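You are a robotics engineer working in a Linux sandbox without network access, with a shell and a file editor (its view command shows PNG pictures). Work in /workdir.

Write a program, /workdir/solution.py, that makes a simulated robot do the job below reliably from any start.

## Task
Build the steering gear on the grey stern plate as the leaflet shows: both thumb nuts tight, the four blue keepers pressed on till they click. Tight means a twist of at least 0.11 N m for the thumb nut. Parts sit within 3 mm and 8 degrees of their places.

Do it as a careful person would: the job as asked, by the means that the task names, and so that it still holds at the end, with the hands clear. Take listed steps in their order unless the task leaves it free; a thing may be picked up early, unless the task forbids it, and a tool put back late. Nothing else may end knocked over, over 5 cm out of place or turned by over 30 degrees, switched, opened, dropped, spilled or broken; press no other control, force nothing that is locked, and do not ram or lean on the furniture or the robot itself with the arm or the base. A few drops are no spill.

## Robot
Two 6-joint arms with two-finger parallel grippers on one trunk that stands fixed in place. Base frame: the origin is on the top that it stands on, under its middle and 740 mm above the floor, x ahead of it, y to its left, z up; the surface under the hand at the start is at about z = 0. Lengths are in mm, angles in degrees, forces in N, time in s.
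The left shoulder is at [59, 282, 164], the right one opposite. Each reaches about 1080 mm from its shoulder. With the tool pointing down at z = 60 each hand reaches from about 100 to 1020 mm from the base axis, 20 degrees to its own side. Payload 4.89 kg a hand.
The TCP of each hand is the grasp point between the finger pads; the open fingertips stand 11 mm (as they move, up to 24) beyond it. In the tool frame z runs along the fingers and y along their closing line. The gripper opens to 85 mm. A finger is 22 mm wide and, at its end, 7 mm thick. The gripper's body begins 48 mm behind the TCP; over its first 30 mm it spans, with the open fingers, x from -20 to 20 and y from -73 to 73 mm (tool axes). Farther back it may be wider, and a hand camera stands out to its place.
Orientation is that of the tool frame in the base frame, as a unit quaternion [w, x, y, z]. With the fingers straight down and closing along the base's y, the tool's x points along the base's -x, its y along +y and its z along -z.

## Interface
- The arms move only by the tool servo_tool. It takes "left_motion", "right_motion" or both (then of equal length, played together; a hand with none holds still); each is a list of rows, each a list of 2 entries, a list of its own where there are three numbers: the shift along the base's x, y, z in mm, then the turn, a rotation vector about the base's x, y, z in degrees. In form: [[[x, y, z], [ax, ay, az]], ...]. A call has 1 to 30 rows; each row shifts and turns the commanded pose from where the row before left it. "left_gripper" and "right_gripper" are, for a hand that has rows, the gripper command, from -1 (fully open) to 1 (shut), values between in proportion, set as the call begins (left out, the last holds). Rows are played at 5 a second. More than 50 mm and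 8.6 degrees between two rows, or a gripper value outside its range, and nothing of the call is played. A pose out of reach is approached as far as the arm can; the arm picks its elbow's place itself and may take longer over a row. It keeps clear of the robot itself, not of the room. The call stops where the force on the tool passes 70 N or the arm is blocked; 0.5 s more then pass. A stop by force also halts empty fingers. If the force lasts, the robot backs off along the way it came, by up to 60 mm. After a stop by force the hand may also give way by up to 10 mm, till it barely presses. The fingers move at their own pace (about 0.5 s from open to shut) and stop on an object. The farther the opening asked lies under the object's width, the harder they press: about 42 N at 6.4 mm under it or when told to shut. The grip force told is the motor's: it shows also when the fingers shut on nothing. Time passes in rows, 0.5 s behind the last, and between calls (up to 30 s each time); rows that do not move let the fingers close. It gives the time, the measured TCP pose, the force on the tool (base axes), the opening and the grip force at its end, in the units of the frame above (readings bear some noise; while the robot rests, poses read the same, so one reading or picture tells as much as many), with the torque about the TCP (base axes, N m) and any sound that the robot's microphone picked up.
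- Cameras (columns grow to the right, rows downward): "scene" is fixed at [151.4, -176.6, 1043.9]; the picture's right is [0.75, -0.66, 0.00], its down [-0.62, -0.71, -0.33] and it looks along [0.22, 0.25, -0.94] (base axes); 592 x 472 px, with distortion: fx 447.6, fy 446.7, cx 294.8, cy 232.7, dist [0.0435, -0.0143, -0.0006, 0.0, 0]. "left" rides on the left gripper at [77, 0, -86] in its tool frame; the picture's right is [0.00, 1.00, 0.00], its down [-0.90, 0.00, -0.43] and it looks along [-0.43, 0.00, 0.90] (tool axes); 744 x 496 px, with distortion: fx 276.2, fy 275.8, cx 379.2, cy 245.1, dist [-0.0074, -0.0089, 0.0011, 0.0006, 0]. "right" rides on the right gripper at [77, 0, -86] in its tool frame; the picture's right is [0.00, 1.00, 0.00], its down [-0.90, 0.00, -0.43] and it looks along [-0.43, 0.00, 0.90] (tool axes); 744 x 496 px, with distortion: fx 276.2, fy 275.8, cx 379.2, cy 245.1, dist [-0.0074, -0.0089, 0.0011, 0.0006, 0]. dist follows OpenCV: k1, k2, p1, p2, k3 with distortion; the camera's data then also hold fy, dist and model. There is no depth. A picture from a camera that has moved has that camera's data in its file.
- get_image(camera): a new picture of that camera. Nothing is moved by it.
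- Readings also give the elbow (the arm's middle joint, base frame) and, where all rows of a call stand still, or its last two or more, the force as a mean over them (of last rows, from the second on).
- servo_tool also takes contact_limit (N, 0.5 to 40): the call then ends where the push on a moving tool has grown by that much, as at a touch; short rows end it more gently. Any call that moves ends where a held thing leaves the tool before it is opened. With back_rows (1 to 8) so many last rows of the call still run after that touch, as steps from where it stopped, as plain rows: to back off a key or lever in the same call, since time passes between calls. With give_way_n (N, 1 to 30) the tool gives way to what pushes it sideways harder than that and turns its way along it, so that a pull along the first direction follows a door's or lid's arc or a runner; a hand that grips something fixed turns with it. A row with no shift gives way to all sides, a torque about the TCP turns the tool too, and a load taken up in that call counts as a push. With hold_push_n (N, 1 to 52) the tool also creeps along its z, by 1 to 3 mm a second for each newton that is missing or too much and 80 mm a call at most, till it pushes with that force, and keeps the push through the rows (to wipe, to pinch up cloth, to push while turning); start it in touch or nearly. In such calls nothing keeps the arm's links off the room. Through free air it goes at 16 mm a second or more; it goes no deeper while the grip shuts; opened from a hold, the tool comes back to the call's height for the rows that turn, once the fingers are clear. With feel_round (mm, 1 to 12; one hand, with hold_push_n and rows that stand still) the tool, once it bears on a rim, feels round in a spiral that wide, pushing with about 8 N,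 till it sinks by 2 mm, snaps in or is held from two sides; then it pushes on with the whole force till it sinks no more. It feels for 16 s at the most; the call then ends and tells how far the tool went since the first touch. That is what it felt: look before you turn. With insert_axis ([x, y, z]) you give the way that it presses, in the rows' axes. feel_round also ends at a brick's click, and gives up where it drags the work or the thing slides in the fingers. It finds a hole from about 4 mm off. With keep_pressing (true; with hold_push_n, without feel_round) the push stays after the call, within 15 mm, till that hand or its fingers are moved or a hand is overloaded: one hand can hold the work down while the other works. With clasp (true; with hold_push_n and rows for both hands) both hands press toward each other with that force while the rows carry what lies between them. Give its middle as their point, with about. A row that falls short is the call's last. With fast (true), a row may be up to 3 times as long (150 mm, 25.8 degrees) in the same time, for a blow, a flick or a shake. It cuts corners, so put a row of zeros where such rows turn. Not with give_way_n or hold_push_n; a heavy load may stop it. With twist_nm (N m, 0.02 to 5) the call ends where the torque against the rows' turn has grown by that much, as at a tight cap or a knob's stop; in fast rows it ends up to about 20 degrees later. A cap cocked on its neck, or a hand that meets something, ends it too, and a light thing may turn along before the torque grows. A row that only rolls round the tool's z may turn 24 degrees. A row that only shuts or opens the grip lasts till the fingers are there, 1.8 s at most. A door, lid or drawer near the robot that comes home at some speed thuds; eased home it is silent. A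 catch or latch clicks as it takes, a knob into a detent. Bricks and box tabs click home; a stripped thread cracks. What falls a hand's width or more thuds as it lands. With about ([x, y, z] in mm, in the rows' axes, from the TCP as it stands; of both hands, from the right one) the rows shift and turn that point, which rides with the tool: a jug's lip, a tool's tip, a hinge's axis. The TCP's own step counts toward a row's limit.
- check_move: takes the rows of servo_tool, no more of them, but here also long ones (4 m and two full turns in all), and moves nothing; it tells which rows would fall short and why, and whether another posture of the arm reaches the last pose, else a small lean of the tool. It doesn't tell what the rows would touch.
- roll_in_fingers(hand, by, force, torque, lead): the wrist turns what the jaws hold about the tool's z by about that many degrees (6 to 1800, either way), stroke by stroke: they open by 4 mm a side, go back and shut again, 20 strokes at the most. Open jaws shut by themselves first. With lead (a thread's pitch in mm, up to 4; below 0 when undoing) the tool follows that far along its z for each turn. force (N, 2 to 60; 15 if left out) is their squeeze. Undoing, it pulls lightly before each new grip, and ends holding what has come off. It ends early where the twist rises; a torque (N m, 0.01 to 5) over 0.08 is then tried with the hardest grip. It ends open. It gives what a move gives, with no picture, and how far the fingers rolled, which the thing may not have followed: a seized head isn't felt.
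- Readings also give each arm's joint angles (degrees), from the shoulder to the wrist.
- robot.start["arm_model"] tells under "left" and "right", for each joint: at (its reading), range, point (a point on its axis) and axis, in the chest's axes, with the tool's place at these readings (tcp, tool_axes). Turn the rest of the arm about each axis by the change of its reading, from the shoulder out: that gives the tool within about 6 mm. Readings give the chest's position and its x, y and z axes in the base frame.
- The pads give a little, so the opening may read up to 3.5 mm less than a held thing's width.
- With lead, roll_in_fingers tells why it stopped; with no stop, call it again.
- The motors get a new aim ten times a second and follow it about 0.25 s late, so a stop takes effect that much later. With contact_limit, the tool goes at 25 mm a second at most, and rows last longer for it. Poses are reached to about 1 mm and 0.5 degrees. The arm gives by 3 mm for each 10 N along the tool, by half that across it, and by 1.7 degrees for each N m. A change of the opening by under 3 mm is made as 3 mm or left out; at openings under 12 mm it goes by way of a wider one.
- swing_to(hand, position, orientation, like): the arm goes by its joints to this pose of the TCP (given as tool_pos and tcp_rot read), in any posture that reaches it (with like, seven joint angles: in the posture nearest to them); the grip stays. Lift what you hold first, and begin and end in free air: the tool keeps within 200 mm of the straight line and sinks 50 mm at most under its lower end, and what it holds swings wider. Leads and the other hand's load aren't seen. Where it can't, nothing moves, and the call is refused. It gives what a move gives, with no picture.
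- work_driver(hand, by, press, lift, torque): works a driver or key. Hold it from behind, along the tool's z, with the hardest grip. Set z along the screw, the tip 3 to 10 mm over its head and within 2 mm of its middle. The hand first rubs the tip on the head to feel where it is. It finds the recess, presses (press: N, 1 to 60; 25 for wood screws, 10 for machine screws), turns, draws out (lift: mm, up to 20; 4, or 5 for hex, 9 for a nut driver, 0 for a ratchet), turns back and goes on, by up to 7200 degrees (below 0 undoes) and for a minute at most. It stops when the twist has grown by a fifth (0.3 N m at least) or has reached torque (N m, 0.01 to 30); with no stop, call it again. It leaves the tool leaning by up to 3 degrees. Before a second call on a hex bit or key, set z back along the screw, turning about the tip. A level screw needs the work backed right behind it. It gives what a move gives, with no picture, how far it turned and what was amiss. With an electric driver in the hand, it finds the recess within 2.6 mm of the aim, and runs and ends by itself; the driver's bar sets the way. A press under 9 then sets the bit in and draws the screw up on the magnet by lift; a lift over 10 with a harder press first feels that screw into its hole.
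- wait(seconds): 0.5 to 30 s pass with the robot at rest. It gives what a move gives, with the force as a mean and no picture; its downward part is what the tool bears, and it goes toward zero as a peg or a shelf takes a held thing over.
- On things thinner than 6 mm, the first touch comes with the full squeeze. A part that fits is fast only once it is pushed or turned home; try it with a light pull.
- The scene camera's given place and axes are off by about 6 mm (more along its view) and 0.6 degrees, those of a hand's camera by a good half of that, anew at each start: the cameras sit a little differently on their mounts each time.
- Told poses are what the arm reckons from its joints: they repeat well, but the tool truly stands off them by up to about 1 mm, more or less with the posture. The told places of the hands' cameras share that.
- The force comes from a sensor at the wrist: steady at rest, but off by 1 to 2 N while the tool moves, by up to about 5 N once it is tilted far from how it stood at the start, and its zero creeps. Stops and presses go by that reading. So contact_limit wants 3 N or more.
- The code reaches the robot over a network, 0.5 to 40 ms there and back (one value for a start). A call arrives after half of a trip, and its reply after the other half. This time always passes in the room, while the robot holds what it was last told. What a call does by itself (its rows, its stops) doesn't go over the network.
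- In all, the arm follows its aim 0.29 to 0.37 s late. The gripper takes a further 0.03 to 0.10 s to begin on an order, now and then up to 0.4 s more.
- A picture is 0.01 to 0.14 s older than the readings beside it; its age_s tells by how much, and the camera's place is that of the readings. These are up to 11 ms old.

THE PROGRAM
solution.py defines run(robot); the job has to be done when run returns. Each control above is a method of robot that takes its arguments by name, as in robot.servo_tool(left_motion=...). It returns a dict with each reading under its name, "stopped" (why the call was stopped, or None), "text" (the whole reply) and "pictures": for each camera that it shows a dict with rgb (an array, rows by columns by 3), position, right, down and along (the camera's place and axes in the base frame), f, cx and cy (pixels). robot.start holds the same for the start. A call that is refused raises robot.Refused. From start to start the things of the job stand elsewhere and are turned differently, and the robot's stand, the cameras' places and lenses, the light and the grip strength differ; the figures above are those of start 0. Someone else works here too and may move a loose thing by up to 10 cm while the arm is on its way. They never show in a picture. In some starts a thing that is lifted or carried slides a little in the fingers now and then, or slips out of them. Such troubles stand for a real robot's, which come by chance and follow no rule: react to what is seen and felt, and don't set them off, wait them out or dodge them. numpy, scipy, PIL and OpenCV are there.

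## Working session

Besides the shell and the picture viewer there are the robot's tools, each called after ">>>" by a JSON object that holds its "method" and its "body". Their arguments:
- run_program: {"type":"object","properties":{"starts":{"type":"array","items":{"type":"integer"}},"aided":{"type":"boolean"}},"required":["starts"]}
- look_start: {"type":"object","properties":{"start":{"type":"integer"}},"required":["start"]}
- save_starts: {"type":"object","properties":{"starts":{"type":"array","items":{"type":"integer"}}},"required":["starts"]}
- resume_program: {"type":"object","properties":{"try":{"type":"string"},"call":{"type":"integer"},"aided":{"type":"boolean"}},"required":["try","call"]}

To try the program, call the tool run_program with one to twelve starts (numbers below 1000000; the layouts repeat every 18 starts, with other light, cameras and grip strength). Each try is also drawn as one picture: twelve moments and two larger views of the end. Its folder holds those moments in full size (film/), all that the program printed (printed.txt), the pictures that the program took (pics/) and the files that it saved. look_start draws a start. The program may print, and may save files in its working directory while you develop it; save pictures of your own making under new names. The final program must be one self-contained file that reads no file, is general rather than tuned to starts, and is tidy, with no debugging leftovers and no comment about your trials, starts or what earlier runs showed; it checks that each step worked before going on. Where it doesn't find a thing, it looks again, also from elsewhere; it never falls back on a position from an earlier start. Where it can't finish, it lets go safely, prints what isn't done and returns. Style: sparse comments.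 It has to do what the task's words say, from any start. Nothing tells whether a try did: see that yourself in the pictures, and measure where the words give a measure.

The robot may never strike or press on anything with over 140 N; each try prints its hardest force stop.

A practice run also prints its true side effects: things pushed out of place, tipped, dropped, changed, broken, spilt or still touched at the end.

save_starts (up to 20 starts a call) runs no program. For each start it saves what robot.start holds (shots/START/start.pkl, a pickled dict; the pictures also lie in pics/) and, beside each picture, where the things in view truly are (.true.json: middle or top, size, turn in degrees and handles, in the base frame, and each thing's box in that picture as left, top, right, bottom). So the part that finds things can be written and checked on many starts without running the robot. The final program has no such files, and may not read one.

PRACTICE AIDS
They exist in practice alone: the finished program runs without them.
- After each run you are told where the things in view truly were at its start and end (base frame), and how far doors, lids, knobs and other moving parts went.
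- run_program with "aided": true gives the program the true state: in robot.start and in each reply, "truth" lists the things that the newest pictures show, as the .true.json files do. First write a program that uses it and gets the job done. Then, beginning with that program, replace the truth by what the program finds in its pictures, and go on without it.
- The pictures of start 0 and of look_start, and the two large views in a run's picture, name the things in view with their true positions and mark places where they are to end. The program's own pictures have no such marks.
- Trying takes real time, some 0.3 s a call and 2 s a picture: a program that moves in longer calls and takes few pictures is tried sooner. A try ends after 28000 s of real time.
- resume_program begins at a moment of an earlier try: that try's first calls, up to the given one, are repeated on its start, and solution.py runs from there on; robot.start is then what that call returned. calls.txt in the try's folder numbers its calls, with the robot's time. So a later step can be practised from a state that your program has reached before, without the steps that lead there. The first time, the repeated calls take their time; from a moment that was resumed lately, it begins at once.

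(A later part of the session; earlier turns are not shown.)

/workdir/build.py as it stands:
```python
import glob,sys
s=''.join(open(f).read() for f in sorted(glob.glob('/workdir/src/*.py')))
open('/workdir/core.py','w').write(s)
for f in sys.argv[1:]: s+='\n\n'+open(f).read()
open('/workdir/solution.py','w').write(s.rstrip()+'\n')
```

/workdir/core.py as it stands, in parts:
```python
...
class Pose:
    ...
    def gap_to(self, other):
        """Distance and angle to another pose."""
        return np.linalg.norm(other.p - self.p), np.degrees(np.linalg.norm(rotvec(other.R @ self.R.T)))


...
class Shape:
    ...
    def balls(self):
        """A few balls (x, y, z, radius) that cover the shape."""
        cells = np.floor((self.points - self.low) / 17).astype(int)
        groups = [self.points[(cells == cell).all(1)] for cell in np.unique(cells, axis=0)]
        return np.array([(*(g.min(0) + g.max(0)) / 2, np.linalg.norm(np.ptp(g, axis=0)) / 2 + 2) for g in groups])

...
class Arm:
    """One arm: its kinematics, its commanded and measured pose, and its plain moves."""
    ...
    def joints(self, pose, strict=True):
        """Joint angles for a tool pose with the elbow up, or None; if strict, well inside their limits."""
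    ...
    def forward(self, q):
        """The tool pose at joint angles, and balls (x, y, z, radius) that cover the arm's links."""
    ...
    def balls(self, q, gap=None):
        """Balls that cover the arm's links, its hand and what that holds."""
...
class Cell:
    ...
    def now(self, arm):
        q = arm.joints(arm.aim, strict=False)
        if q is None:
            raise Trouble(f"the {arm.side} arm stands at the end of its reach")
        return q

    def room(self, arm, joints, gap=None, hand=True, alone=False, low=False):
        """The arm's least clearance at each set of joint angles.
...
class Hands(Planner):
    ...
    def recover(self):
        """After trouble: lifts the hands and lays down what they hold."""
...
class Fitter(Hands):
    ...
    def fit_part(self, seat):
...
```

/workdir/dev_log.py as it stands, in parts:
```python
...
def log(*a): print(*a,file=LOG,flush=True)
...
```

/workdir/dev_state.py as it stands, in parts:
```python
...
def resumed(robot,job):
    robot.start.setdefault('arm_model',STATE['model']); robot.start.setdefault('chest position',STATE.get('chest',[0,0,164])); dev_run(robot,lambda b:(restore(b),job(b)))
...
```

```bash
cd /workdir && ls runs/034_start67 | head -20; cat off.py dev_log.py; grep -h "^#145 \|^#154 " runs/034_start67/log.txt; grep -h "out of reach" runs/03[04]_start*/log.txt | cut -c1-420
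```

```text
c01.pkl
calls.txt
film
film.png
log.txt
pics
printed.txt
s0136.pkl
s0151.pkl
s0162.pkl
s0166.pkl
s0170.pkl
s0174.pkl
s0178.pkl
solution.py
# offline Builder from a recorded state
from dv import *
def offline(run,call,start=None):
    S=load(f'/workdir/runs/{run}/s{call:04d}.pkl')
    st=load(f'/workdir/shots/{int(run.split("start")[1])%18}/start.pkl')
    class R:
        start=st; Refused=KeyError
        def check_move(**k): return dict(text='')
    b=Builder(R); bodies=[Body(ALLSH[n],Pose(p,Rm),n) for n,p,Rm in S['scene']]
    b.fixtures=[x for x in bodies if x.name not in SHAPES]; b.parts=[x for x in bodies if x.name in SHAPES]
    b.plate=[x for x in bodies if x.name=='plate'][0]; frame=b.plate.pose
    b.zones+=[block(*box,frame) for box in SURROUNDS]; b.floor=ABOVE_ALL
    for seat,(i,fast) in zip(b.seats,S['seats']):
        if i is not None: seat.part,seat.fast=bodies[i],fast; b.fitted.append(seat.part)
    return b
import pickle,time,sys,traceback,re
np.set_printoptions(precision=2,suppress=True,linewidth=200)
LOG=open('log.txt','w'); B=None; NCALL=[0]; T=[0.0]
def log(*a): print(*a,file=LOG,flush=True)
def rel(p): return B.plate.pose.local(p) if B is not None and hasattr(B,'plate') else p
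def callers():
    f=sys._getframe(2); out=[]
    while f:
        if f.f_code.co_name not in ('play','move','read','rest','<listcomp>','<genexpr>','wrapped','look','look_'): out.append(f.f_code.co_name)
        f=f.f_back
    return '<'.join(out[:2])
class Spy:
    def __init__(s,r): s.r=r; s.start=r.start; s.Refused=r.Refused
    def __getattr__(s,n):
        def wrapped(**k):
            rep=getattr(s.r,n)(**k); NCALL[0]+=1
            if 'time_s' in rep: T[0]=rep['time_s']
            if n in('servo_tool','roll_in_fingers','wait','swing_to'):
                who=callers()
                side=k.get('hand') or ('left' if 'left_motion' in k else 'right' if 'right_motion' in k else None)
                if side is None:
                    f=sys._getframe(1); side=f.f_locals['self'].side if 'self' in f.f_locals and hasattr(f.f_locals['self'],'side') else 'left'
                arm=B.arms[SIDES.index(side)]
                p=np.array(rep[side+'_tool_pos'])+arm.mount.bias
                extra=[l for l in rep['text'].split('\n') if not re.match(r'(left|right)_|time_s|chest|stopped',l) and l.strip()]
                log(f"#{NCALL[0]} {T[0]:.0f}s {side[0]} {n[:4]} {who} p{rel(p)} F{np.array(rep[side+'_force'])} T{np.array(rep[side+'_torque'])} g{rep[side+'_finger_gap']}/{rep[side+'_grip_force']}",(rep['stopped'] or '')[:90].replace('the force on the tool changed by as much as was asked','TOUCH').split(';')[0],' '.join(extra)[:500])
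            return rep
        return wrapped
def pack(v):
    return dict(jpg=v.rgb,told=(v.told.p,v.told.R),focus=v.focus,centre=v.centre,dist=v.dist,own=v.own,side=v.side,error=v.mount.error.copy(),bias=v.mount.bias.copy(),balls=v.balls,hands=v.hands,grey=v.mount.grey)
_look=Cell.look
def look_(self,arm):
    v=_look(self,arm); v.side=arm.side; v.hands=[(a.at.p,a.at.R,a.gap) for a in (arm,self.other(arm))]; return v
Cell.look=look_
def scene(self): return [(b.name,b.pose.p.copy(),b.pose.R.copy()) for b in self.fixtures+self.parts]
NM=[0]
_measure=Hands.measure
def measure(self,part,supports,*a,**k):
    before=scene(self); p0=part.pose; s0=[b.pose for b in supports]
    r=_measure(self,part,supports,*a,**k); NM[0]+=1
    pickle.dump(dict(views=[pack(v) for v in part.views],before=before,after=scene(self),part=(self.fixtures+self.parts).index(part),supports=[(self.fixtures+self.parts).index(b) for b in supports]),open(f'm{NM[0]:02d}.pkl','wb'))
    log(f'MEASURE m{NM[0]:02d}',part.name,np.round(r,2),'at',rel(part.pose.p),'moved',part.pose.p-p0.p,np.degrees(rotvec(part.pose.R@p0.R.T)),'tilt',round(angle(part.pose.R[:,2],Z),1),'sup',[(rel(b.pose.p),round(heading(b.pose.R[:,0])-heading(self.plate.pose.R[:,0]),1) if b.name not in ROUND else '') for b in supports],'own',[v.own[:3] for v in part.views])
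    return r
Hands.measure=measure
_confirm=Hands.confirm
def confirm(self,view,part):
    out=[]
    for body in self.things(*self.fixtures,*self.fitted):
        if np.linalg.norm(body.middle-part.middle)<110+body.shape.radius:
            others=self.things(body); t=Body(body.shape,body.pose)
            fit([view],[(t,spreads(1.2,1.2,0.5,1.5,1.5,2))],others=others,reach=5,cameras=False)
            sc,n=agreement([view],t,others,slack=1.0); out.append(f"{'*'*(body is part)}{body.name[:4]} {sc:.2f}/{n} d{np.linalg.norm(t.middle-body.middle):.1f}")
    log('CONFIRM',*out); NM[0]+=1
    pickle.dump(dict(views=[pack(view)],before=scene(self),after=scene(self),part=(self.fixtures+self.parts).index(part),supports=[]),open(f'c{NM[0]:02d}.pkl','wb'))
    return _confirm(self,view,part)
Hands.confirm=confirm
_pick=Hands.pick
def pick(self,part,plan):
    a,b=part.pose@plan.tool,plan.goal@plan.tool
    log(f'PICK {part.name} at {rel(part.pose.p)} {plan.arm.side} lean {angle(a.R[:,2],-Z):.0f}/{angle(b.R[:,2],-Z):.0f} score {plan.score:.2f} tip {plan.tool((0,0,tip_reach(plan.width)))} to {rel(plan.goal.p)} cpu {time.process_time():.0f}')
    return _pick(self,part,plan)
Hands.pick=pick
_find=find_parts
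def find_parts(views,known,wanted,low,high):
    r=_find(views,known,wanted,low,high); log('FIND',len(views),wanted,[(b.name[:4],round(float(s),2),rel(b.middle).round(),round(angle(b.pose.R[:,2],Z))) for b,s in r])
    if len(views)<8 or len(r)<sum(wanted.values()):
        NM[0]+=1; pickle.dump(dict(views=[pack(v) for v in views],before=scene(B),wanted=wanted,low=low,high=high),open(f'f{NM[0]:02d}.pkl','wb'))
    return r
_print=print
def print(*a,**k):
    _print(*a,**k)
    if 'file' not in k: log('PRINT',*a)
def state(b):
    all_=b.fixtures+b.parts
    return dict(scene=[(n,p.tolist(),R.tolist()) for n,p,R in scene(b)],mounts={a.side:(a.mount.error.tolist(),a.mount.bias.tolist(),a.mount.grey.tolist()) for a in b.arms},
        seats=[(all_.index(s.part) if s.part else None,bool(s.fast)) for s in b.seats],model=b.arms[0].robot.start['arm_model'],last=[p.tolist() for p in b.last_seen],call=NCALL[0])
_next=Builder.next_step
def next_step(self):
    r=_next(self); log('STEP',r and r[0],'call',NCALL[0],'t',T[0],'cpu',round(time.process_time()))
    pickle.dump(state(self),open(f's{NCALL[0]:04d}.pkl','wb')); return r
Builder.next_step=next_step
_review=Builder.review; _round=Survey.look_round; LAST=[None]
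def look_round(self,*a): LAST[0]=_round(self,*a); return LAST[0]
Survey.look_round=look_round
def review(self):
    before=scene(self); _review(self); NM[0]+=1; views=LAST[0]
    pickle.dump(dict(views=[pack(v) for v in views],before=before,after=scene(self),part=1,supports=[]),open(f'r{NM[0]:02d}.pkl','wb'))
    log(f'REVIEW r{NM[0]:02d}',len(views),*[f"{s.kind[:3]} {agreement(views,s.part,self.things(),1.0)[0]:.2f} {rel(s.part.pose.p).round(1)}"+(f" y{heading(s.part.pose.R[:,0])-heading(self.plate.pose.R[:,0]):.1f} t{angle(s.part.pose.R[:,2],Z):.1f}" if s.kind in SWINGING else '') for s in self.seats if s.part])
Builder.review=review
def dev_run(robot,job):
    global B
    B=Builder(Spy(robot))
    try: job(B)
    except Exception: log(traceback.format_exc()); _print(traceback.format_exc()[-600:])
    B.finish()
    _print('calls',NCALL[0],'time',T[0],'cpu',round(time.process_time()))
def run(robot): dev_run(robot,lambda b:b.build())
#145 173s l serv glide<take p[-160.21 -385.76  105.06] F[0.  0.2 0.2] T[-0.02 -0.01  0.01] g39.2/0.1  left hand out of reach, approached as far as the arm can: row 2 (row 2: the arm would meet the other arm; short by 8.0 mm and 0.0 degrees) left joints allow a turn about the tool's z of: [0.0, 0.0]
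#154 185s r serv glide<follow p[-292.02 -355.55  648.86] F[ 3.   0.1 -0.1] T[-0.08  0.23  0.1 ] g85.1/0.0  right hand out of reach, approached as far as the arm can: row 11 (row 11: the arm would meet the robot's body; short by 6.0 mm and 1.0 degrees) right joints allow a turn about the tool's z of: [100.0, -10.0]
#1063 1556s r serv glide<follow p[-251.66 -175.58  494.47] F[-0.5 -1.2 -0.8] T[ 0.18 -0.04 -0.03] g19.6/0.0  right hand out of reach, approached as far as the arm can: row 26 (row 26: the arm would meet the robot's body; short by 4.0 mm and 0.0 degrees) right joints allow a turn about the tool's z of: [270.0, -70.0] hardest press of base, trunk or arm so far: 81 N stops so far: 1
#1064 1559s r serv glide<follow p[-84.01 -32.68 435.83] F[-0.4 -1.9 -1.2] T[ 0.26  0.06 -0.14] g19.6/0.1  right hand out of reach, approached as far as the arm can: row 10 (row 10: the arm would meet the other arm; short by 14.0 mm and 2.0 degrees) right joints allow a turn about the tool's z of: [30.0, 0.0] hardest press of base, trunk or arm so far: 81 N stops so far: 1
#721 1071s l serv glide<follow p[ -87.43 -117.77  205.12] F[ 0.9 -0.6  0.2] T[0.06 0.08 0.12] g20.3/0.0  left hand out of reach, approached as far as the arm can: row 3 (row 3: the arm would meet the other arm; short by 28.0 mm and 0.0 degrees) left joints allow a turn about the tool's z of: [140.0, -200.0]
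#722 1072s l serv glide<follow p[ -87.43 -117.87  205.02] F[ 1.1 -0.6  0.2] T[0.07 0.11 0.12] g20.3/0.1  left hand out of reach, approached as far as the arm can: row 1 (row 1: the arm would meet the other arm; short by 24.0 mm and 3.0 degrees) left joints allow a turn about the tool's z of: [140.0, -200.0]
#735 1079s l serv glide<follow p[ -89.33 -116.48  206.33] F[ 0.  -0.8  0.7] T[0.06 0.05 0.16] g20.3/0.0  left hand out of reach, approached as far as the arm can: row 2 (row 2: the arm would meet the other arm; short by 18.0 mm and 0.0 degrees) left joints allow a turn about the tool's z of: [140.0, -200.0]
#736 1083s l serv glide<follow p[  51.9  -198.34  244.75] F[-1.1  0.5  1.8] T[0.1  0.18 0.11] g20.3/0.0  left hand out of reach, approached as far as the arm can: row 16 (row 16: the arm would meet the other arm; short by 8.0 mm and 1.0 degrees) left joints allow a turn about the tool's z of: [100.0, -240.0]
#741 1090s l serv glide<follow p[ -92.22 -113.29  209.54] F[-0.2 -0.3  0.7] T[0.04 0.02 0.12] g20.3/0.0  left hand out of reach, approached as far as the arm can: row 2 (row 2: the arm would meet the other arm; short by 12.0 mm and 0.0 degrees) left joints allow a turn about the tool's z of: [140.0, -200.0]
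#742 1090s l serv glide<follow p[ -92.22 -113.49  209.24] F[ 0.  -0.4  0.6] T[0.05 0.03 0.14] g20.3/0.0  left hand out of reach, approached as far as the arm can: row 1 (row 1: the arm would meet the other arm; short by 25.0 mm and 6.0 degrees) left joints allow a turn about the tool's z of: [140.0, -200.0]
#145 173s l serv glide<take p[-160.21 -385.76  105.06] F[0.  0.2 0.2] T[-0.02 -0.01  0.01] g39.2/0.1  left hand out of reach, approached as far as the arm can: row 2 (row 2: the arm would meet the other arm; short by 8.0 mm and 0.0 degrees) left joints allow a turn about the tool's z of: [0.0, 0.0]
#154 185s r serv glide<follow p[-292.02 -355.55  648.86] F[ 3.   0.1 -0.1] T[-0.08  0.23  0.1 ] g85.1/0.0  right hand out of reach, approached as far as the arm can: row 11 (row 11: the arm would meet the robot's body; short by 6.0 mm and 1.0 degrees) right joints allow a turn about the tool's z of: [100.0, -10.0]
```

```bash
cd /workdir && cat src/l_fasten.py
```

```text
# ---------------------------------------------------------------- fastening, and the whole job

NUT_GRIP_LEVEL, NUT_LIGHT_GAP, NUT_OPEN_GAP = 67.2, 18.5, 31.0
RUN_TWIST, TIGHT_TWIST, PROOF_TWIST = 0.1, 0.25, 0.18
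HUB_WIDTH, TILLER_PLAY = 16.0, Pose(2.5 * X, rot(Y, -1.6))
TOPS = {"red tiller": 18, "green tiller": 18, "horn": 14, "keeper": 13}


class Builder(Fitter):
    def __init__(self, robot):
        super().__init__(robot)
        self.seats, self.centred = leaflet_seats(), False

    def wrench(self, centre, nut):
        """The arm that can turn widest round a nut, its upright pose in mid turn, and half of the turn."""
        tools, things = [Pose(centre, upright(yaw)) for yaw in range(0, 360, 5)], self.things(nut)
        free = [finger_room(tool, 22, things) > 1.5 and hand_room(tool, 22, things) > 3 for tool in tools]
        for half in (120, 90, 60, 50, 45, 40, 30, 20):
            options = []
            for arm, (i, tool) in itertools.product(self.arms, enumerate(tools)):
                q = arm.joints(tool)
                if q is not None and abs(q[5]) + half < 165 and np.roll(free, half // 5 - i)[:2 * half // 5 + 1].all():
                    options.append((self.strain(arm, tool), arm, tool))
            for strain, arm, tool in sorted(options, key=lambda option: option[0]):
                turns = [tool.turned(rot(Z, turn)) for turn in np.linspace(-half, half, 9)]
                if strain < np.inf and all(self.clear(arm, pose, hand=False, alone=True) for pose in turns):
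                    self.make_way(arm, turns, 30)
                    return arm, tool, half
        raise Trouble("there is no room to turn the nut")

    def tighten(self, seat):
        """Runs a nut down in strokes with a light grip, tightens it with a hard one, and tries whether it holds."""
        nut = seat.part
        arm, tool, half = self.wrench(self.plate.pose((*seat.at[:2], NUT_GRIP_LEVEL + tip_reach(21))), nut)
        arm.grip(NUT_OPEN_GAP)
        self.travel(arm, tool.shifted(Z * 25))
        if arm.feel(-Z * 25, 4, 5):
            self.spurned.append((arm, tool))
            raise Trouble("the fingers met something on the way to the nut")
        turned, stiff = 0, False
        while not seat.fast and turned < 4500:
            back = wrap(heading(arm.aim.R[:, 0]) - heading(tool.R[:, 0])) - half
            arm.roll(back, 23.5, NUT_OPEN_GAP, np.clip(tool.p - arm.aim.p, -3, 3))
            if stiff:
                stiff, stroke = arm.roll(min(2 * half - 10, 50), 2, 0, twist_nm=TIGHT_TWIST)
                if stiff:
                    arm.rest(1.0)
                    held, slip = arm.roll(8, 1, 0, twist_nm=PROOF_TWIST)
                    seat.fast = held and slip < 4
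            else:
                stiff, stroke = arm.roll(2 * half, 23.5, NUT_LIGHT_GAP, -0.8 * Z, twist_nm=RUN_TWIST)
                stiff |= turned > 2600
                if arm.gap < 19:
                    arm.grip(0)
            turned += max(stroke, 30)
            if arm.gap < 17:
                self.unseat(seat)
                raise Trouble("the nut isn't on its stud")
        arm.grip(NUT_OPEN_GAP)
        arm.move(backed(arm.aim, 35), step=8)
        nut.pose = self.aim_for(seat, nut.pose)
        score = self.measure(nut, [], spreads(0.3, 0.3, 3, 0.5, 0.5, 4), 5)
        if not seat.fast or score > 0.6 and self.height(seat, nut) > 3:
            seat.fast = False
            raise Trouble("the nut doesn't get tight on the servo")

    def stance(self, points, support, keeper):
        """The arm and pose to hold the support down at one point, and the other's pose to press the keeper at the next."""
        options = {}
        for arm, role in itertools.product(self.arms, (0, 1)):
            options[arm, role], things = [], self.things(self.seats[0].part, *(support, keeper)[:role + 1])
            for azimuth, lean in itertools.product(range(0, 360, 20), (15, 25, 35, 45, 55)):
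                pose = prod(points[role], azimuth, lean)
                cost = self.strain(arm, pose) + (lean / 100) ** 2
                if cost < np.inf and min(leeway(body, things, 5) for body in gripper_at(pose.shifted(-Z * 3 * role), 0)) > 2:
                    balls = np.delete(arm.balls(arm.joints(pose), 0), LINK_BALLS + np.array([0, 1, 4, 5]), 0)
                    options[arm, role].append((cost, pose, balls))
        pairs = []
        for arm in self.arms:
            for (a, hold, own), (b, press, theirs) in itertools.product(options[arm, 0], options[self.other(arm), 1]):
                room = (cdist(own[:, :3], theirs[:, :3]) - own[:, 3:] - theirs[:, 3]).min()
                apart = gripper_at(hold, 0)[0].clearance(gripper_at(press, 0)[0], 9) if room > 8 else 0
                if apart > 4:
                    pairs.append((a + b - min(room, 25) / 100 - min(apart, 9) / 40, (arm, hold, press)))
        if not pairs:
            raise Trouble("there is no room to press the keeper on")
        return min(pairs, key=lambda pair: pair[0])[1]

    def press_on(self, seat):
        """One hand holds the hub down, so that the arm stays level, while the other presses the keeper till it clicks."""
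        keeper, (support,) = seat.part, seat.supports()
        away = unit((support.pose.p - keeper.pose.p) * (1, 1, 0))

        def points():
            return np.array([support.pose(Z * TOPS[support.name]) + 4.5 * away, keeper.pose(Z * TOPS["keeper"])])

        planned = points()
        holder, hold, press = self.stance(planned, support, keeper)
        presser = self.other(holder)
        self.spurned.append((presser, press))
        for arm in self.arms:
            arm.grip(0)
            arm.clicked = False
        self.make_way(holder, [backed(hold, 50), hold], 25)
        self.travel(holder, backed(hold, 50))
        self.travel(presser, backed(press, 50), shoo=False)
        if self.measure(keeper, [support], spreads(1.5, 1.5, 1, 1, 1, 4), 6) < 0.55 or not self.sits(seat, keeper):
            raise Trouble("the keeper doesn't show on its pin")
        hold, press = [pose.shifted(shift + Z * rise) for pose, shift, rise in zip((hold, press), points() - planned, (3, 5))]
        holder.glide(backed(hold, 12), hold, step=10)
        presser.glide(backed(press, 12), press, step=10)
        holder.read(presser.rest())
        zeros = holder.force, presser.force
        if not holder.feel(-Z * 8, 0.7, 3):
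            raise Trouble(f"the fingers don't meet the {support.name}")
        for push in (12, 32, 32):
            holder.bear(zeros[0], 2 * away - Z * push)
        for _ in range(16):
            load = presser.force - zeros[1]
            if load[2] > 22 or presser.at.p[2] < press.p[2] - 10:
                break
            presser.move(presser.aim.shifted(load * (1, 1, 0) / 8 - Z * 1.3), step=0.8)
            presser.rest()
            if presser.clicked:
                seat.fast = True
                break
        for arm, pose in ((presser, press), (holder, hold)):
            arm.move(pose, step=1.5)
            arm.move(backed(pose, 45), step=15)
        seat.fast |= holder.clicked or presser.clicked
        seat.presses += 1
        score = self.measure(keeper, [support], spreads(1, 1, 1, 1, 1, 4), 4)
        if not seat.fast or score < 0.55:
            raise Trouble("the keeper hasn't clicked on")

    def swing_round(self, part, goal):
        """Turns a tiller or the horn to a pose by its hub, with all that is linked to it; tells whether there was room."""
        plan = self.plan(part, goal, (0,), 12, self.things(part))
        if plan:
            arm = plan.arm
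            self.take(part, plan)
            turn, shift = rotvec(goal.R @ part.pose.R.T), goal.p + Z - part.pose.p
            poses = [part.pose.turned(spin(turn * share)).shifted(shift * share) for share in (0.25, 0.5, 0.75, 1)]
            arm.move(*[pose @ arm.grasp.inv() for pose in poses], turn=2)
            arm.feel(-Z * 3, 0.7, 4)
            arm.move(arm.at)
            self.release(arm)
        return bool(plan)

    def level(self, tiller):
        """Pushes a tiller's hub against the far side of its bush, where its arm stays level; tells whether there was room."""
        away, opening = unit(tiller.pose.R[:, 0] * (1, 1, 0)), HUB_WIDTH + 2 * PLAY
        tools = [Pose(tiller.pose(Z * 9) + Z * tip_reach(opening), upright(heading(away) + side)) for side in (90, -90)]
        options = [(self.strain(arm, tool) + self.cramp(tool, HUB_WIDTH, self.things(tiller)), arm, tool)
                   for arm in self.arms for tool in tools]
        cost, arm, tool = min(options, key=lambda option: option[0])
        if cost < np.inf:
            arm.grip(opening)
            self.make_way(arm, [backed(tool, 40), tool], 30)
            self.travel(arm, backed(tool, 40))
            if not arm.feel(-Z * 40, 4, 4):
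                arm.feel(away * 9, 0.7, 4)
                arm.move(tool, step=0.7)
            arm.move(backed(tool, 40), step=10)
        return cost < np.inf

    def straighten(self, seat, swing, sag, tries=4):
        """Sets a tiller or the horn amidships and level, within so many degrees; tells whether it is."""
        part, (below, point) = seat.part, seat.on[0]
        goal = (below.pose(self.plate.pose) @ Pose(point)).shifted(seat.at)
        goal = goal @ TILLER_PLAY if seat.kind in TILLERS else goal
        for attempt in range(tries + 1):
            amidships = abs(wrap(heading(part.pose.R[:, 0]) - heading(goal.R[:, 0]))) < swing + min(attempt / 3, 0.6)
            if amidships and angle(part.pose.R[:, 2], Z) < sag:
                return True
            self.costs, fitted = {}, set(self.fitted)
            if attempt == tries or not (amidships and seat.kind in TILLERS and self.level(part) or self.swing_round(part, goal)):
                return False
            self.review()
            if fitted != set(self.fitted):
                raise Trouble("the parts don't sit as they did")

    def centre(self):
        self.review()
        if all(seat.part for seat in self.seats):
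            red, green, horn = [seat for seat in self.seats if seat.kind in SWINGING]
            for seat, swing, sag in ((green, 1.5, 2.2), (red, 2.5, 3.0), (horn, 3.5, 5.0)):
                self.straighten(seat, swing, sag)
            self.centred = self.straighten(green, 1.2, 2.2, tries=8) or self.straighten(green, 1.5, 4.0)
        if not self.centred:
            raise Trouble("the gear doesn't stand amidships")

    def unseat(self, seat):
        """Gives up a seat's part, and what was fitted on it, to be looked for anew."""
        for other in self.seats:
            if other.part and any(below is seat for below, _ in other.on):
                self.unseat(other)
        self.lose(seat.part)
        seat.part, seat.fast, seat.presses, self.centred = None, False, 0, False

    def review(self):
        """Looks which parts are in their seats, up to the first empty one, and how the linkage has swung."""
        def best(poses):
            near, spread = self.things(seat.part), ANYHOW if seat.on else SEATED
            bodies = [refit(Body(SHAPES[seat.kind], pose, seat.kind), views, near, 5, spread) for pose in poses]
            scores = [agreement(views, body, near, slack=1.0) for body in bodies]
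            scores = [score * min(1, count / 60) * self.sits(seat, body) for body, (score, count) in zip(bodies, scores)]
            return bodies[np.argmax(scores)], max(scores)

        views = self.look_round(self.plate.pose((-50, 0, 0)), 200, 55)
        if len(views) < 3:
            raise Trouble("the hands find no places to look at the plate from")
        fit(views, [], [self.plate], self.things(self.plate), reach=4)
        awaited = next((seat.kind for seat in self.seats if not seat.part), None)
        for seat in self.seats:
            if not seat.part and not (seat.kind == awaited and awaited in self.missing() and all(seat.supports())):
                continue
            pose = seat.part.pose if seat.part else seat.pose(self.plate.pose)
            poses = [pose] + [self.aim_for(seat, pose).shifted(Z * rise) for rise in (0, 4)]
            found, score = best(poses)
            if score < 0.75 and seat.kind in SWINGING:
                found, score = best(poses + [pose.turned(rot(Z, yaw)) for yaw in range(-180, 180, 5)])
            carrying = any(other.part and below is seat for other in self.seats for below, _ in other.on)
            if not seat.part and score > 0.7:
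                seat.part = found
                self.parts.append(found)
                self.fitted.append(found)
            if seat.part and score > 0.5:
                seat.part.pose, seat.part.views = found.pose, views
            elif seat.part and not (seat.fast or carrying):
                self.unseat(seat)

    def next_step(self):
        """What the leaflet asks for next, in words and as a call."""
        for seat in self.seats:
            if not seat.part:
                return f"fit the {seat.kind}", functools.partial(self.in_line, self.fit_part, seat)
            if seat.kind == "nut" and not seat.fast:
                return "tighten the nut", functools.partial(self.tighten, seat)
        for seat in self.seats:
            if seat.kind == "keeper" and not seat.fast and seat.presses < 4:
                return "press the keeper on", functools.partial(self.in_line, self.press_on, seat)
        return None if self.centred else ("centre the linkage", self.centre)

    def in_line(self, action, seat):
        """Straightens what a seat's part goes on, where that has swung or sagged far, and then acts."""
        for below, _ in seat.on:
            if below.kind in SWINGING:
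                self.straighten(below, 6, 4.7 if action == self.press_on else 5.5)
        action(seat)

    def build(self):
        self.find_fixtures()
        self.search()
        self.work()

    def work(self):
        """Takes the steps in turn; after trouble it looks at how things stand, and goes on from there."""
        failures, disturbed = collections.Counter(), False
        while step := self.next_step():
            words, call = step
            progress = sum(bool(seat.part) + seat.fast for seat in self.seats)
            self.caution = 20 * min(failures[progress], 3)
            try:
                if disturbed:
                    self.review()
                    disturbed = False
                else:
                    call()
                    self.spurned = []
            except Trouble as trouble:
                print(f"Trouble while trying to {words}: {trouble}")
                failures[progress] += 1
                if failures[progress] > 6 or failures.total() > 25:
                    return
                disturbed |= min(self.plate.distance(np.array([arm.at.p * (1, 1, 0) for arm in self.arms]))) < 120
                self.recover()

    def finish(self):
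        """Takes the hands clear and tells what isn't done."""
        self.recover()
        undone = [f"a {seat.kind} isn't fitted" for seat in self.seats if not seat.part]
        undone += [f"a {seat.kind} isn't fast" for seat in self.seats
                   if seat.part and seat.kind in ("nut", "keeper") and not seat.fast]
        undone += [] if self.centred else ["the linkage isn't centred"]
        print("Not done: " + "; ".join(undone) if undone else "The steering gear is built.")


def run(robot):
    builder = Builder(robot)
    try:
        builder.build()
    except Exception as trouble:
        print(f"Stopped: {trouble!r}")
    builder.finish()
```

```bash
cd /workdir && sed -n 136,160p runs/034_start67/calls.txt | cut -c1-400; cat runs/034_start67/printed.txt | head; cat dv.py; cat src/a_geom.py | head -60
```

```text
136 130.2 s get_image
137 161.5 s servo_tool
138 161.7 s check_move
139 164.2 s servo_tool
140 164.4 s check_move
141 169.8 s servo_tool
142 170.7 s servo_tool
143 171.7 s wait
144 171.7 s get_image
145 173.1 s servo_tool
146 174.2 s wait
147 175.2 s wait
148 177.1 s servo_tool
149 178.8 s servo_tool
150 179.8 s wait
151 180.7 s servo_tool
152 181.7 s servo_tool
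153 182.1 s check_move
154 185.3 s servo_tool
155 187.4 s servo_tool
156 188.4 s wait
157 193.5 s servo_tool
158 194.6 s wait
159 196.5 s servo_tool
160 197.4 s servo_tool
Trouble while trying to fit the servo: the left arm didn't arrive: None
Trouble while trying to fit the servo: the right arm stands at the end of its reach
Trouble while trying to fit the servo: the right arm stands at the end of its reach
Trouble while trying to fit the servo: the right arm stands at the end of its reach
Trouble while trying to fit the servo: the right arm stands at the end of its reach
Trouble while trying to fit the servo: the right arm stands at the end of its reach
Trouble while trying to fit the servo: the right arm stands at the end of its reach
Not done: a servo isn't fitted; a nut isn't fitted; a nut isn't fitted; a bush isn't fitted; a bush isn't fitted; a red tiller isn't fitted; a green tiller isn't fitted; a horn isn't fitted; a tie bar isn't fitted; a drag link isn't fitted; a keeper isn't fitted; a keeper isn't fitted; a keeper isn't fitted; a keeper isn't fitted; the linkage isn't centred
calls 182 time 218.8 cpu 91
# development helpers on top of core
from core import *
import pickle,glob,json,time
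np.set_printoptions(precision=2,suppress=True,linewidth=200)
def load(f): return pickle.load(open(f,'rb'))
def mkview(pic,mount,gap=85.3):
    v=View(pic,mount); v.blockers=gripper_at(v.told@CAMERA.inv(),gap)[:2]; return v
def sheet(ims,n,f):
    ims=list(ims)
    while len(ims)%n: ims.append(np.zeros_like(ims[0]))
    cv2.imwrite(f,np.vstack([np.hstack(ims[i:i+n]) for i in range(0,len(ims),n)]))
def show(view,t,half,bodies=(),size=500,label=None,gam=0.7,others=()):
    u=view.project(np.array(t,float)); h=half*view.scale(np.array(t,float)); s=size/(2*h)
    M=np.array([[s,0,size/2-u[0]*s],[0,s,size/2-u[1]*s]])
    im=cv2.warpAffine(view.rgb[...,::-1],M,(size,size),flags=cv2.INTER_CUBIC)
    im=np.ascontiguousarray((255*(im/255.)**gam).astype(np.uint8))
    for b in bodies:
        _,uv,_=view.outline(b,[o for o in list(bodies)+list(others) if o is not b])
        for q in uv@M[:,:2].T+M[:,2]: cv2.circle(im,tuple(int(round(x*16)) for x in q),14,(255,0,255),-1,cv2.LINE_AA,4)
    if label: cv2.putText(im,label,(5,20),0,0.6,(0,0,255),2)
    return im
def whole(view,bodies=(),k=1,label=None,gam=0.7):
    im=cv2.resize(view.rgb[...,::-1],None,fx=k,fy=k,interpolation=cv2.INTER_CUBIC)
    im=np.ascontiguousarray((255*(im/255.)**gam).astype(np.uint8))
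    for b in bodies:
        _,uv,_=view.outline(b,[o for o in bodies if o is not b])
        for q in (uv+0.5)*k-0.5: cv2.circle(im,tuple(int(round(x*16)) for x in q),8,(255,0,255),-1,cv2.LINE_AA,4)
    if label: cv2.putText(im,label,(5,20),0,0.6,(0,0,255),2)
    return im
def tri(pairs):
    A=np.zeros((3,3));b=np.zeros(3)
    for v,u in pairs:
        d=v.rays([u])[0]; M=np.eye(3)-np.outer(d,d); A+=M; b+=M@v.pose.p
    return np.linalg.solve(A,b)
def unpack(d,mounts):
    m=mounts.setdefault(d['side'],Mount()); m.error[:]=d['error']; m.bias[:]=d['bias']
    R=d['told'][1]
    pic=dict(position=d['told'][0],right=R[:,0],down=R[:,1],along=R[:,2],f=d['focus'][0],fy=d['focus'][1],cx=d['centre'][0],cy=d['centre'][1],dist=d['dist'],rgb=d['jpg'])
    (p,R,g),(p2,R2,g2)=d['hands']
    v=View(pic,m,gripper_at(Pose(p,R),g)[:2]+gripper_at(Pose(p2,R2),g2),d['balls']); v.own=d['own'].copy(); v.side=d['side']; return v
SURV={int(f.split('start')[1].split('/')[0])%18:f for f in sorted(glob.glob('/workdir/runs/0[01][019]_start*/survey.pkl'))}
def survey(L):
    d=load(SURV[L]); M={}
    out={k:[unpack(x,M) for x in d[k]] for k in ('over','cal','sweep')}
    out['plate']=P=Pose(*d['plate']); lf=Body(LEAFLET_FACE,Pose(d['leaflet'][0]*(1,1,0)+(0,0,5),rot(Z,heading(d['leaflet'][1][:,0]))@rot(Y,-LEAFLET_SLOPE)))
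    fit(out['over']+out['sweep'],[(lf,spreads(8,8,0.5,0.1,0.1,2))],reach=14,cameras=False); out['leaflet']=lf.pose
    out['fixtures']=[Body(PLATE,P,'plate'),Body(STANDS,P,'stands'),Body(RACK,P,'rack'),Body(LEAFLET,out['leaflet'],'leaflet'),Body(Shape([(-70,45,-45,45,100,215)],[(0,0,53,0,100),(60,420,92,0,60),(60,-420,92,0,60)],step=20),Pose(),'trunk')]
    for side,m in M.items(): m.grey=plate_grey([v for v in out['cal'] if v.side==side],out['fixtures'][0])
    return out
NAMES={'steering servo':'servo','rudder bush':'bush','servo horn':'horn','thumb nut':'nut','link keeper':'keeper','red tiller':'red tiller','green tiller':'green tiller','tie bar':'tie bar','drag link':'drag link'}
def truth(L):
    seen={}
    for f in glob.glob(f'/workdir/shots/{L}/pics/*.true.json'):
        for t in json.load(open(f))['things']:
            if t['name'] in NAMES: seen[(t['name'],tuple(t['centre']))]=dict(t,kind=NAMES[t['name']])
    return list(seen.values())
ALLSH=dict(SHAPES,plate=PLATE,stands=STANDS,rack=RACK,leaflet=LEAFLET,trunk=TRUNK)
def rec(run,name,when='after'):
    d=load(f'/workdir/runs/{run}/{name}.pkl'); M={}
    vs=[unpack(x,M) for x in d['views']]
    for v,x in zip(vs,d['views']): v.mount.grey=x['grey']
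    B=[Body(ALLSH[n],Pose(p,R),n) for n,p,R in d.get(when,d['before'])]
    return vs,B,(B[d['part']] if 'part' in d else None),[B[i] for i in d.get('supports',[])],d
"""Builds the model boat's steering gear on the stern plate (lengths in mm, angles in degrees)."""
import collections
import functools
import itertools
import re

import cv2
import numpy as np
from scipy import linalg, ndimage
from scipy.spatial import cKDTree
from scipy.spatial.distance import cdist
from scipy.spatial.transform import Rotation

X, Y, Z = np.eye(3)
DOWN = np.diag([-1.0, 1.0, -1.0])
SIDES = ("left", "right")


class Trouble(Exception):
    """A step didn't work."""


# ---------------------------------------------------------------- geometry

def unit(v):
    v = np.asarray(v, float)
    return v / np.linalg.norm(v, axis=-1, keepdims=True)


def spin(vector):
    """Rotation matrix of a rotation vector in radians."""
    return cv2.Rodrigues(np.asarray(vector, float))[0]


def rot(axis, degrees):
    return spin(unit(axis) * np.radians(degrees))


def rotvec(matrix):
    return Rotation.from_matrix(matrix).as_rotvec()


def between(a, b):
    """The least rotation that takes direction a to direction b."""
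    axis = np.cross(a, b)
    if np.linalg.norm(axis) < 1e-9:
        return np.eye(3) if np.dot(a, b) > 0 else rot(np.cross(a, X if abs(a[0]) < 0.9 else Y), 180)
    return rot(axis, angle(a, b))


def angle(a, b):
    return np.degrees(np.arccos(np.clip(unit(a) @ unit(b), -1, 1)))


def heading(v):
    return np.degrees(np.arctan2(v[1], v[0]))


def wrap(degrees, period=360.0):
    return (degrees + period / 2) % period - period / 2
```

View /workdir/runs/034_start67/film.png

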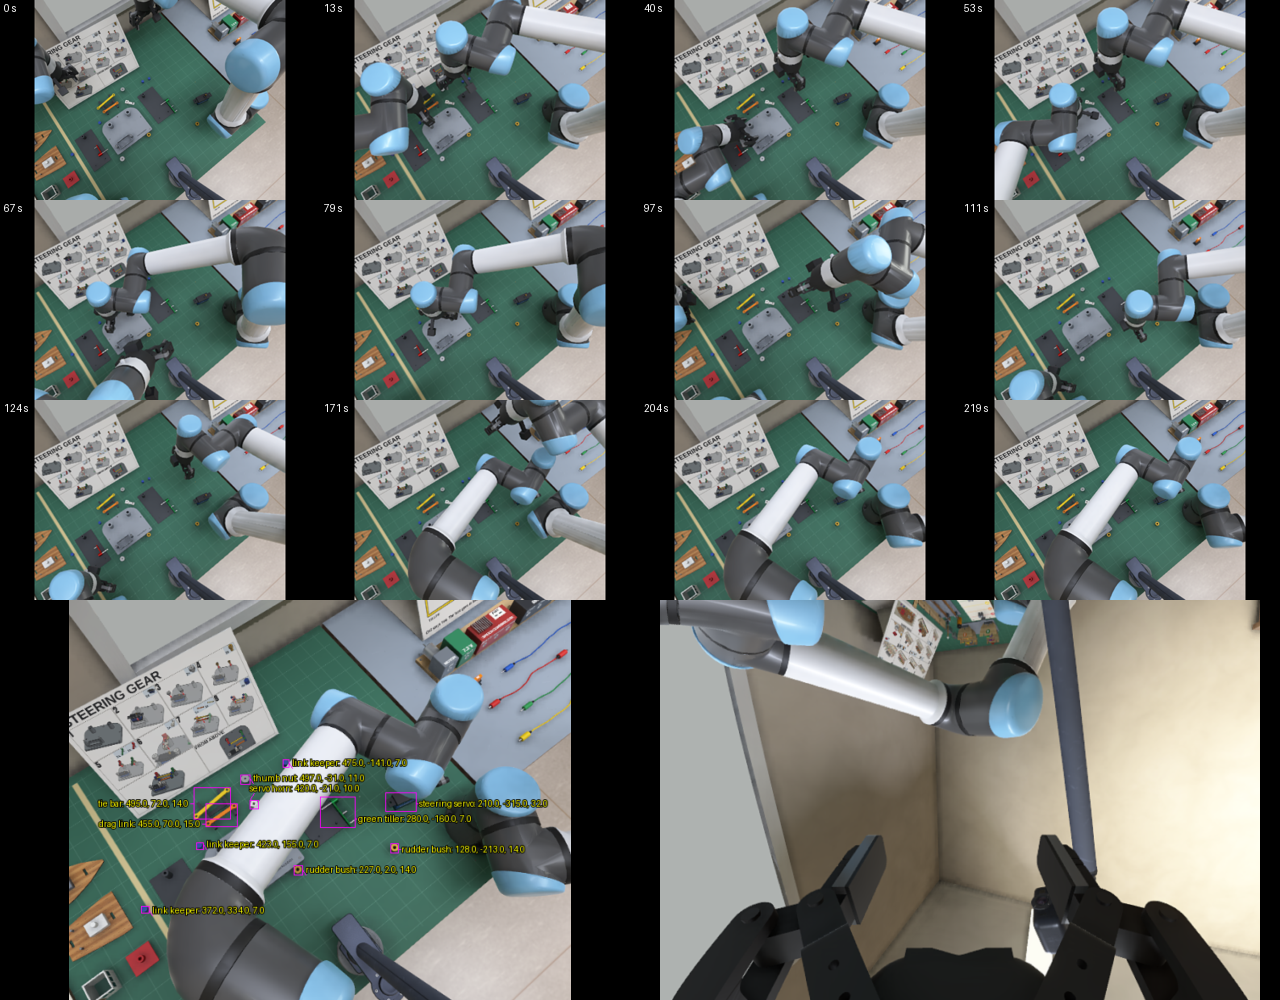

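```bash
cd /workdir && cat src/i_grasp.py | sed -n 1,255p | grep -n "def strain" -A22; ls runs/034_start67/pics | tail -5; cat runs/034_start67/pics/$(ls runs/034_start67/pics | grep json | tail -1) | head -c 900; cat mkstate.py
```

```text
113:    def strain(self, arm, tool):
114-        """How awkward a tool pose and the way to it are for an arm; infinite where it can't go there."""
115-        joints = [arm.joints(pose) for pose in (tool, backed(tool, 90), tool.shifted(Z * 90))]
116-        if (any(q is None for q in joints) or self.room(arm, joints, 30, hand=False, alone=True).min() < 8
117-                or any(arm is tried and max(tool.gap_to(pose)) < 25 for tried, pose in self.spurned)):
118-            return np.inf
119-        q = joints[0]
120-        return (0.12 * (q[5] / 150) ** 2 + 0.1 * ((q[4] - 90) / 70) ** 2 + 0.1 * ((q[2] - 105) / 55) ** 4
121-                - 1e-4 * outward(arm) * tool.p[1] + 0.04)
122-
123:    def strains(self, tool):
124-        key = tuple(np.round(tool.R.ravel(), 1)), tuple(np.round(tool.p / 8))
125-        if key not in self.costs:
126-            self.costs[key] = np.array([self.strain(arm, tool) for arm in self.arms])
127-        return self.costs[key]
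128-
129-    def cramp(self, tool, width, things):
130-        """What speaks against the room for the fingers and the hand at a tool pose; nearby poses tell their part."""
131-        known = self.costs.setdefault((width, tuple(np.round(tool.R.ravel(), 2))), [])
132-        rooms = np.array([(np.linalg.norm(tool.p - p), fingers, hand) for p, fingers, hand in known] + [(np.inf, 0, 0)])
133-        apart, fingers, hand = rooms.T
134-        if (fingers + apart <= 0.45).any() or (hand + apart <= 2.5).any():
135-            return np.inf
136-        fingers, hand = finger_room(tool, width, things), (hand - apart)[np.isfinite(hand)].max()
137-        if hand < 8:
138-            hand = hand_room(tool, width, things) if fingers > 0.45 else np.inf
139-        known.append((tool.p, fingers, hand))
140-        return 0.3 * (1 - fingers / 3) ** 2 + 0.3 * max(0, 1 - hand / 10) ** 2 if fingers > 0.45 and hand > 2.5 else np.inf
141-
142-    def plan(self, part, goal, yaws, steepest, things):
143-        """The best plan to bring a part to a goal, turned by one of the yaws, with the tool leaning no more than given."""
144-        options = []
145-        for R, width, tips, merits in grasps(part.name):
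138_right.png
154_right.json
154_right.png
164_left.json
164_left.png
{"position": [224.3, -242.4, 221.4], "right": [0.9783, -0.2071, 0.0072], "down": [-0.1899, -0.8821, 0.4311], "along": [-0.083, -0.4232, -0.9023], "f": 276.2, "cx": 379.2, "cy": 245.1, "fy": 275.8, "dist": [-0.0074, -0.0089, 0.0011, 0.0006, 0], "model": "radial", "age_s": 0.035}# mkstate.py run call -> dev_state.py (embedded state for resume_program at that call)
import sys,pickle
S=pickle.load(open(f'/workdir/runs/{sys.argv[1]}/s{int(sys.argv[2]):04d}.pkl','rb'))
open('/workdir/dev_state.py','w').write('STATE='+repr(S)+'''
def restore(b):
    sh=dict(SHAPES,plate=PLATE,stands=STANDS,rack=RACK,leaflet=LEAFLET,trunk=TRUNK)
    bodies=[Body(sh[n],Pose(p,R),n) for n,p,R in STATE['scene']]
    b.fixtures=[x for x in bodies if x.name not in SHAPES]; b.parts=[x for x in bodies if x.name in SHAPES]
    b.plate=[x for x in bodies if x.name=='plate'][0]; frame=b.plate.pose; b.last_seen=[np.array(p) for p in STATE['last']]
    b.zones+=[block(*box,frame) for box in SURROUNDS]; b.floor=ABOVE_ALL
    for arm in b.arms:
        e,bias,grey=STATE['mounts'][arm.side]; arm.mount.error[:]=e; arm.mount.bias[:]=bias; arm.mount.grey=np.array(grey,np.float32); arm.rest(); arm.aim=arm.at
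    for seat,(i,fast) in zip(b.seats,STATE['seats']):
        if i is not None: seat.part,seat.fast=bodies[i],fast; b.fitted.append(seat.part)
def resumed(robot,job):
    robot.start.setdefault('arm_model',STATE['model']); robot.start.setdefault('chest position',STATE.get('chest',[0,0,164])); dev_run(robot,lambda b:(restore(b),job(b)))
def run(robot): resumed(robot,lambda b:b.work())
''')
```

```bash
cd /workdir && export OMP_NUM_THREADS=1 && python3 mkstate.py 034_start67 136 && cat > dev7.py <<'EOF'
_read=Arm.read
def read(self,reply):
    r=_read(self,reply)
    q=np.delete(reply[self.side+'_joint angles'],2); m=self.joints(self.at,False)
    if B is not None: log('   Q',self.side,q,m, 'fk',round(self.forward(q)[0].gap_to(self.at)[0],1))
    return r
Arm.read=read
_follow=Arm.follow
def follow(self,route):
    qs=[self.joints(p,False) for p in route]
    log('ROUTE',self.side,len(route))
    for q,r in zip(qs,B.room(self,[q for q in qs if q is not None])): log('      ',q,round(r,1))
    return _follow(self,route)
Arm.follow=follow
def job(b):
    try: b.fit_part(b.seats[0])
    except Trouble as t: log(t)
    l,r=b.arms
    A,Bb=l.balls(b.now(l)),r.balls(b.now(r))
    D=cdist(A[:,:3],Bb[:,:3])-A[:,3:]-Bb[:,3]
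    i,j=np.unravel_index(D.argmin(),D.shape); log('closest',i,j,D.min(),A[i],Bb[j],b.now(l),b.now(r))
    b.recover(); b.caution=20
    try: b.fit_part(b.seats[0])
    except Trouble as t: log(t)
def run(robot): resumed(robot,job)
EOF
python3 build.py dev_log.py dev_state.py dev7.py
```

```text
(no output)
```

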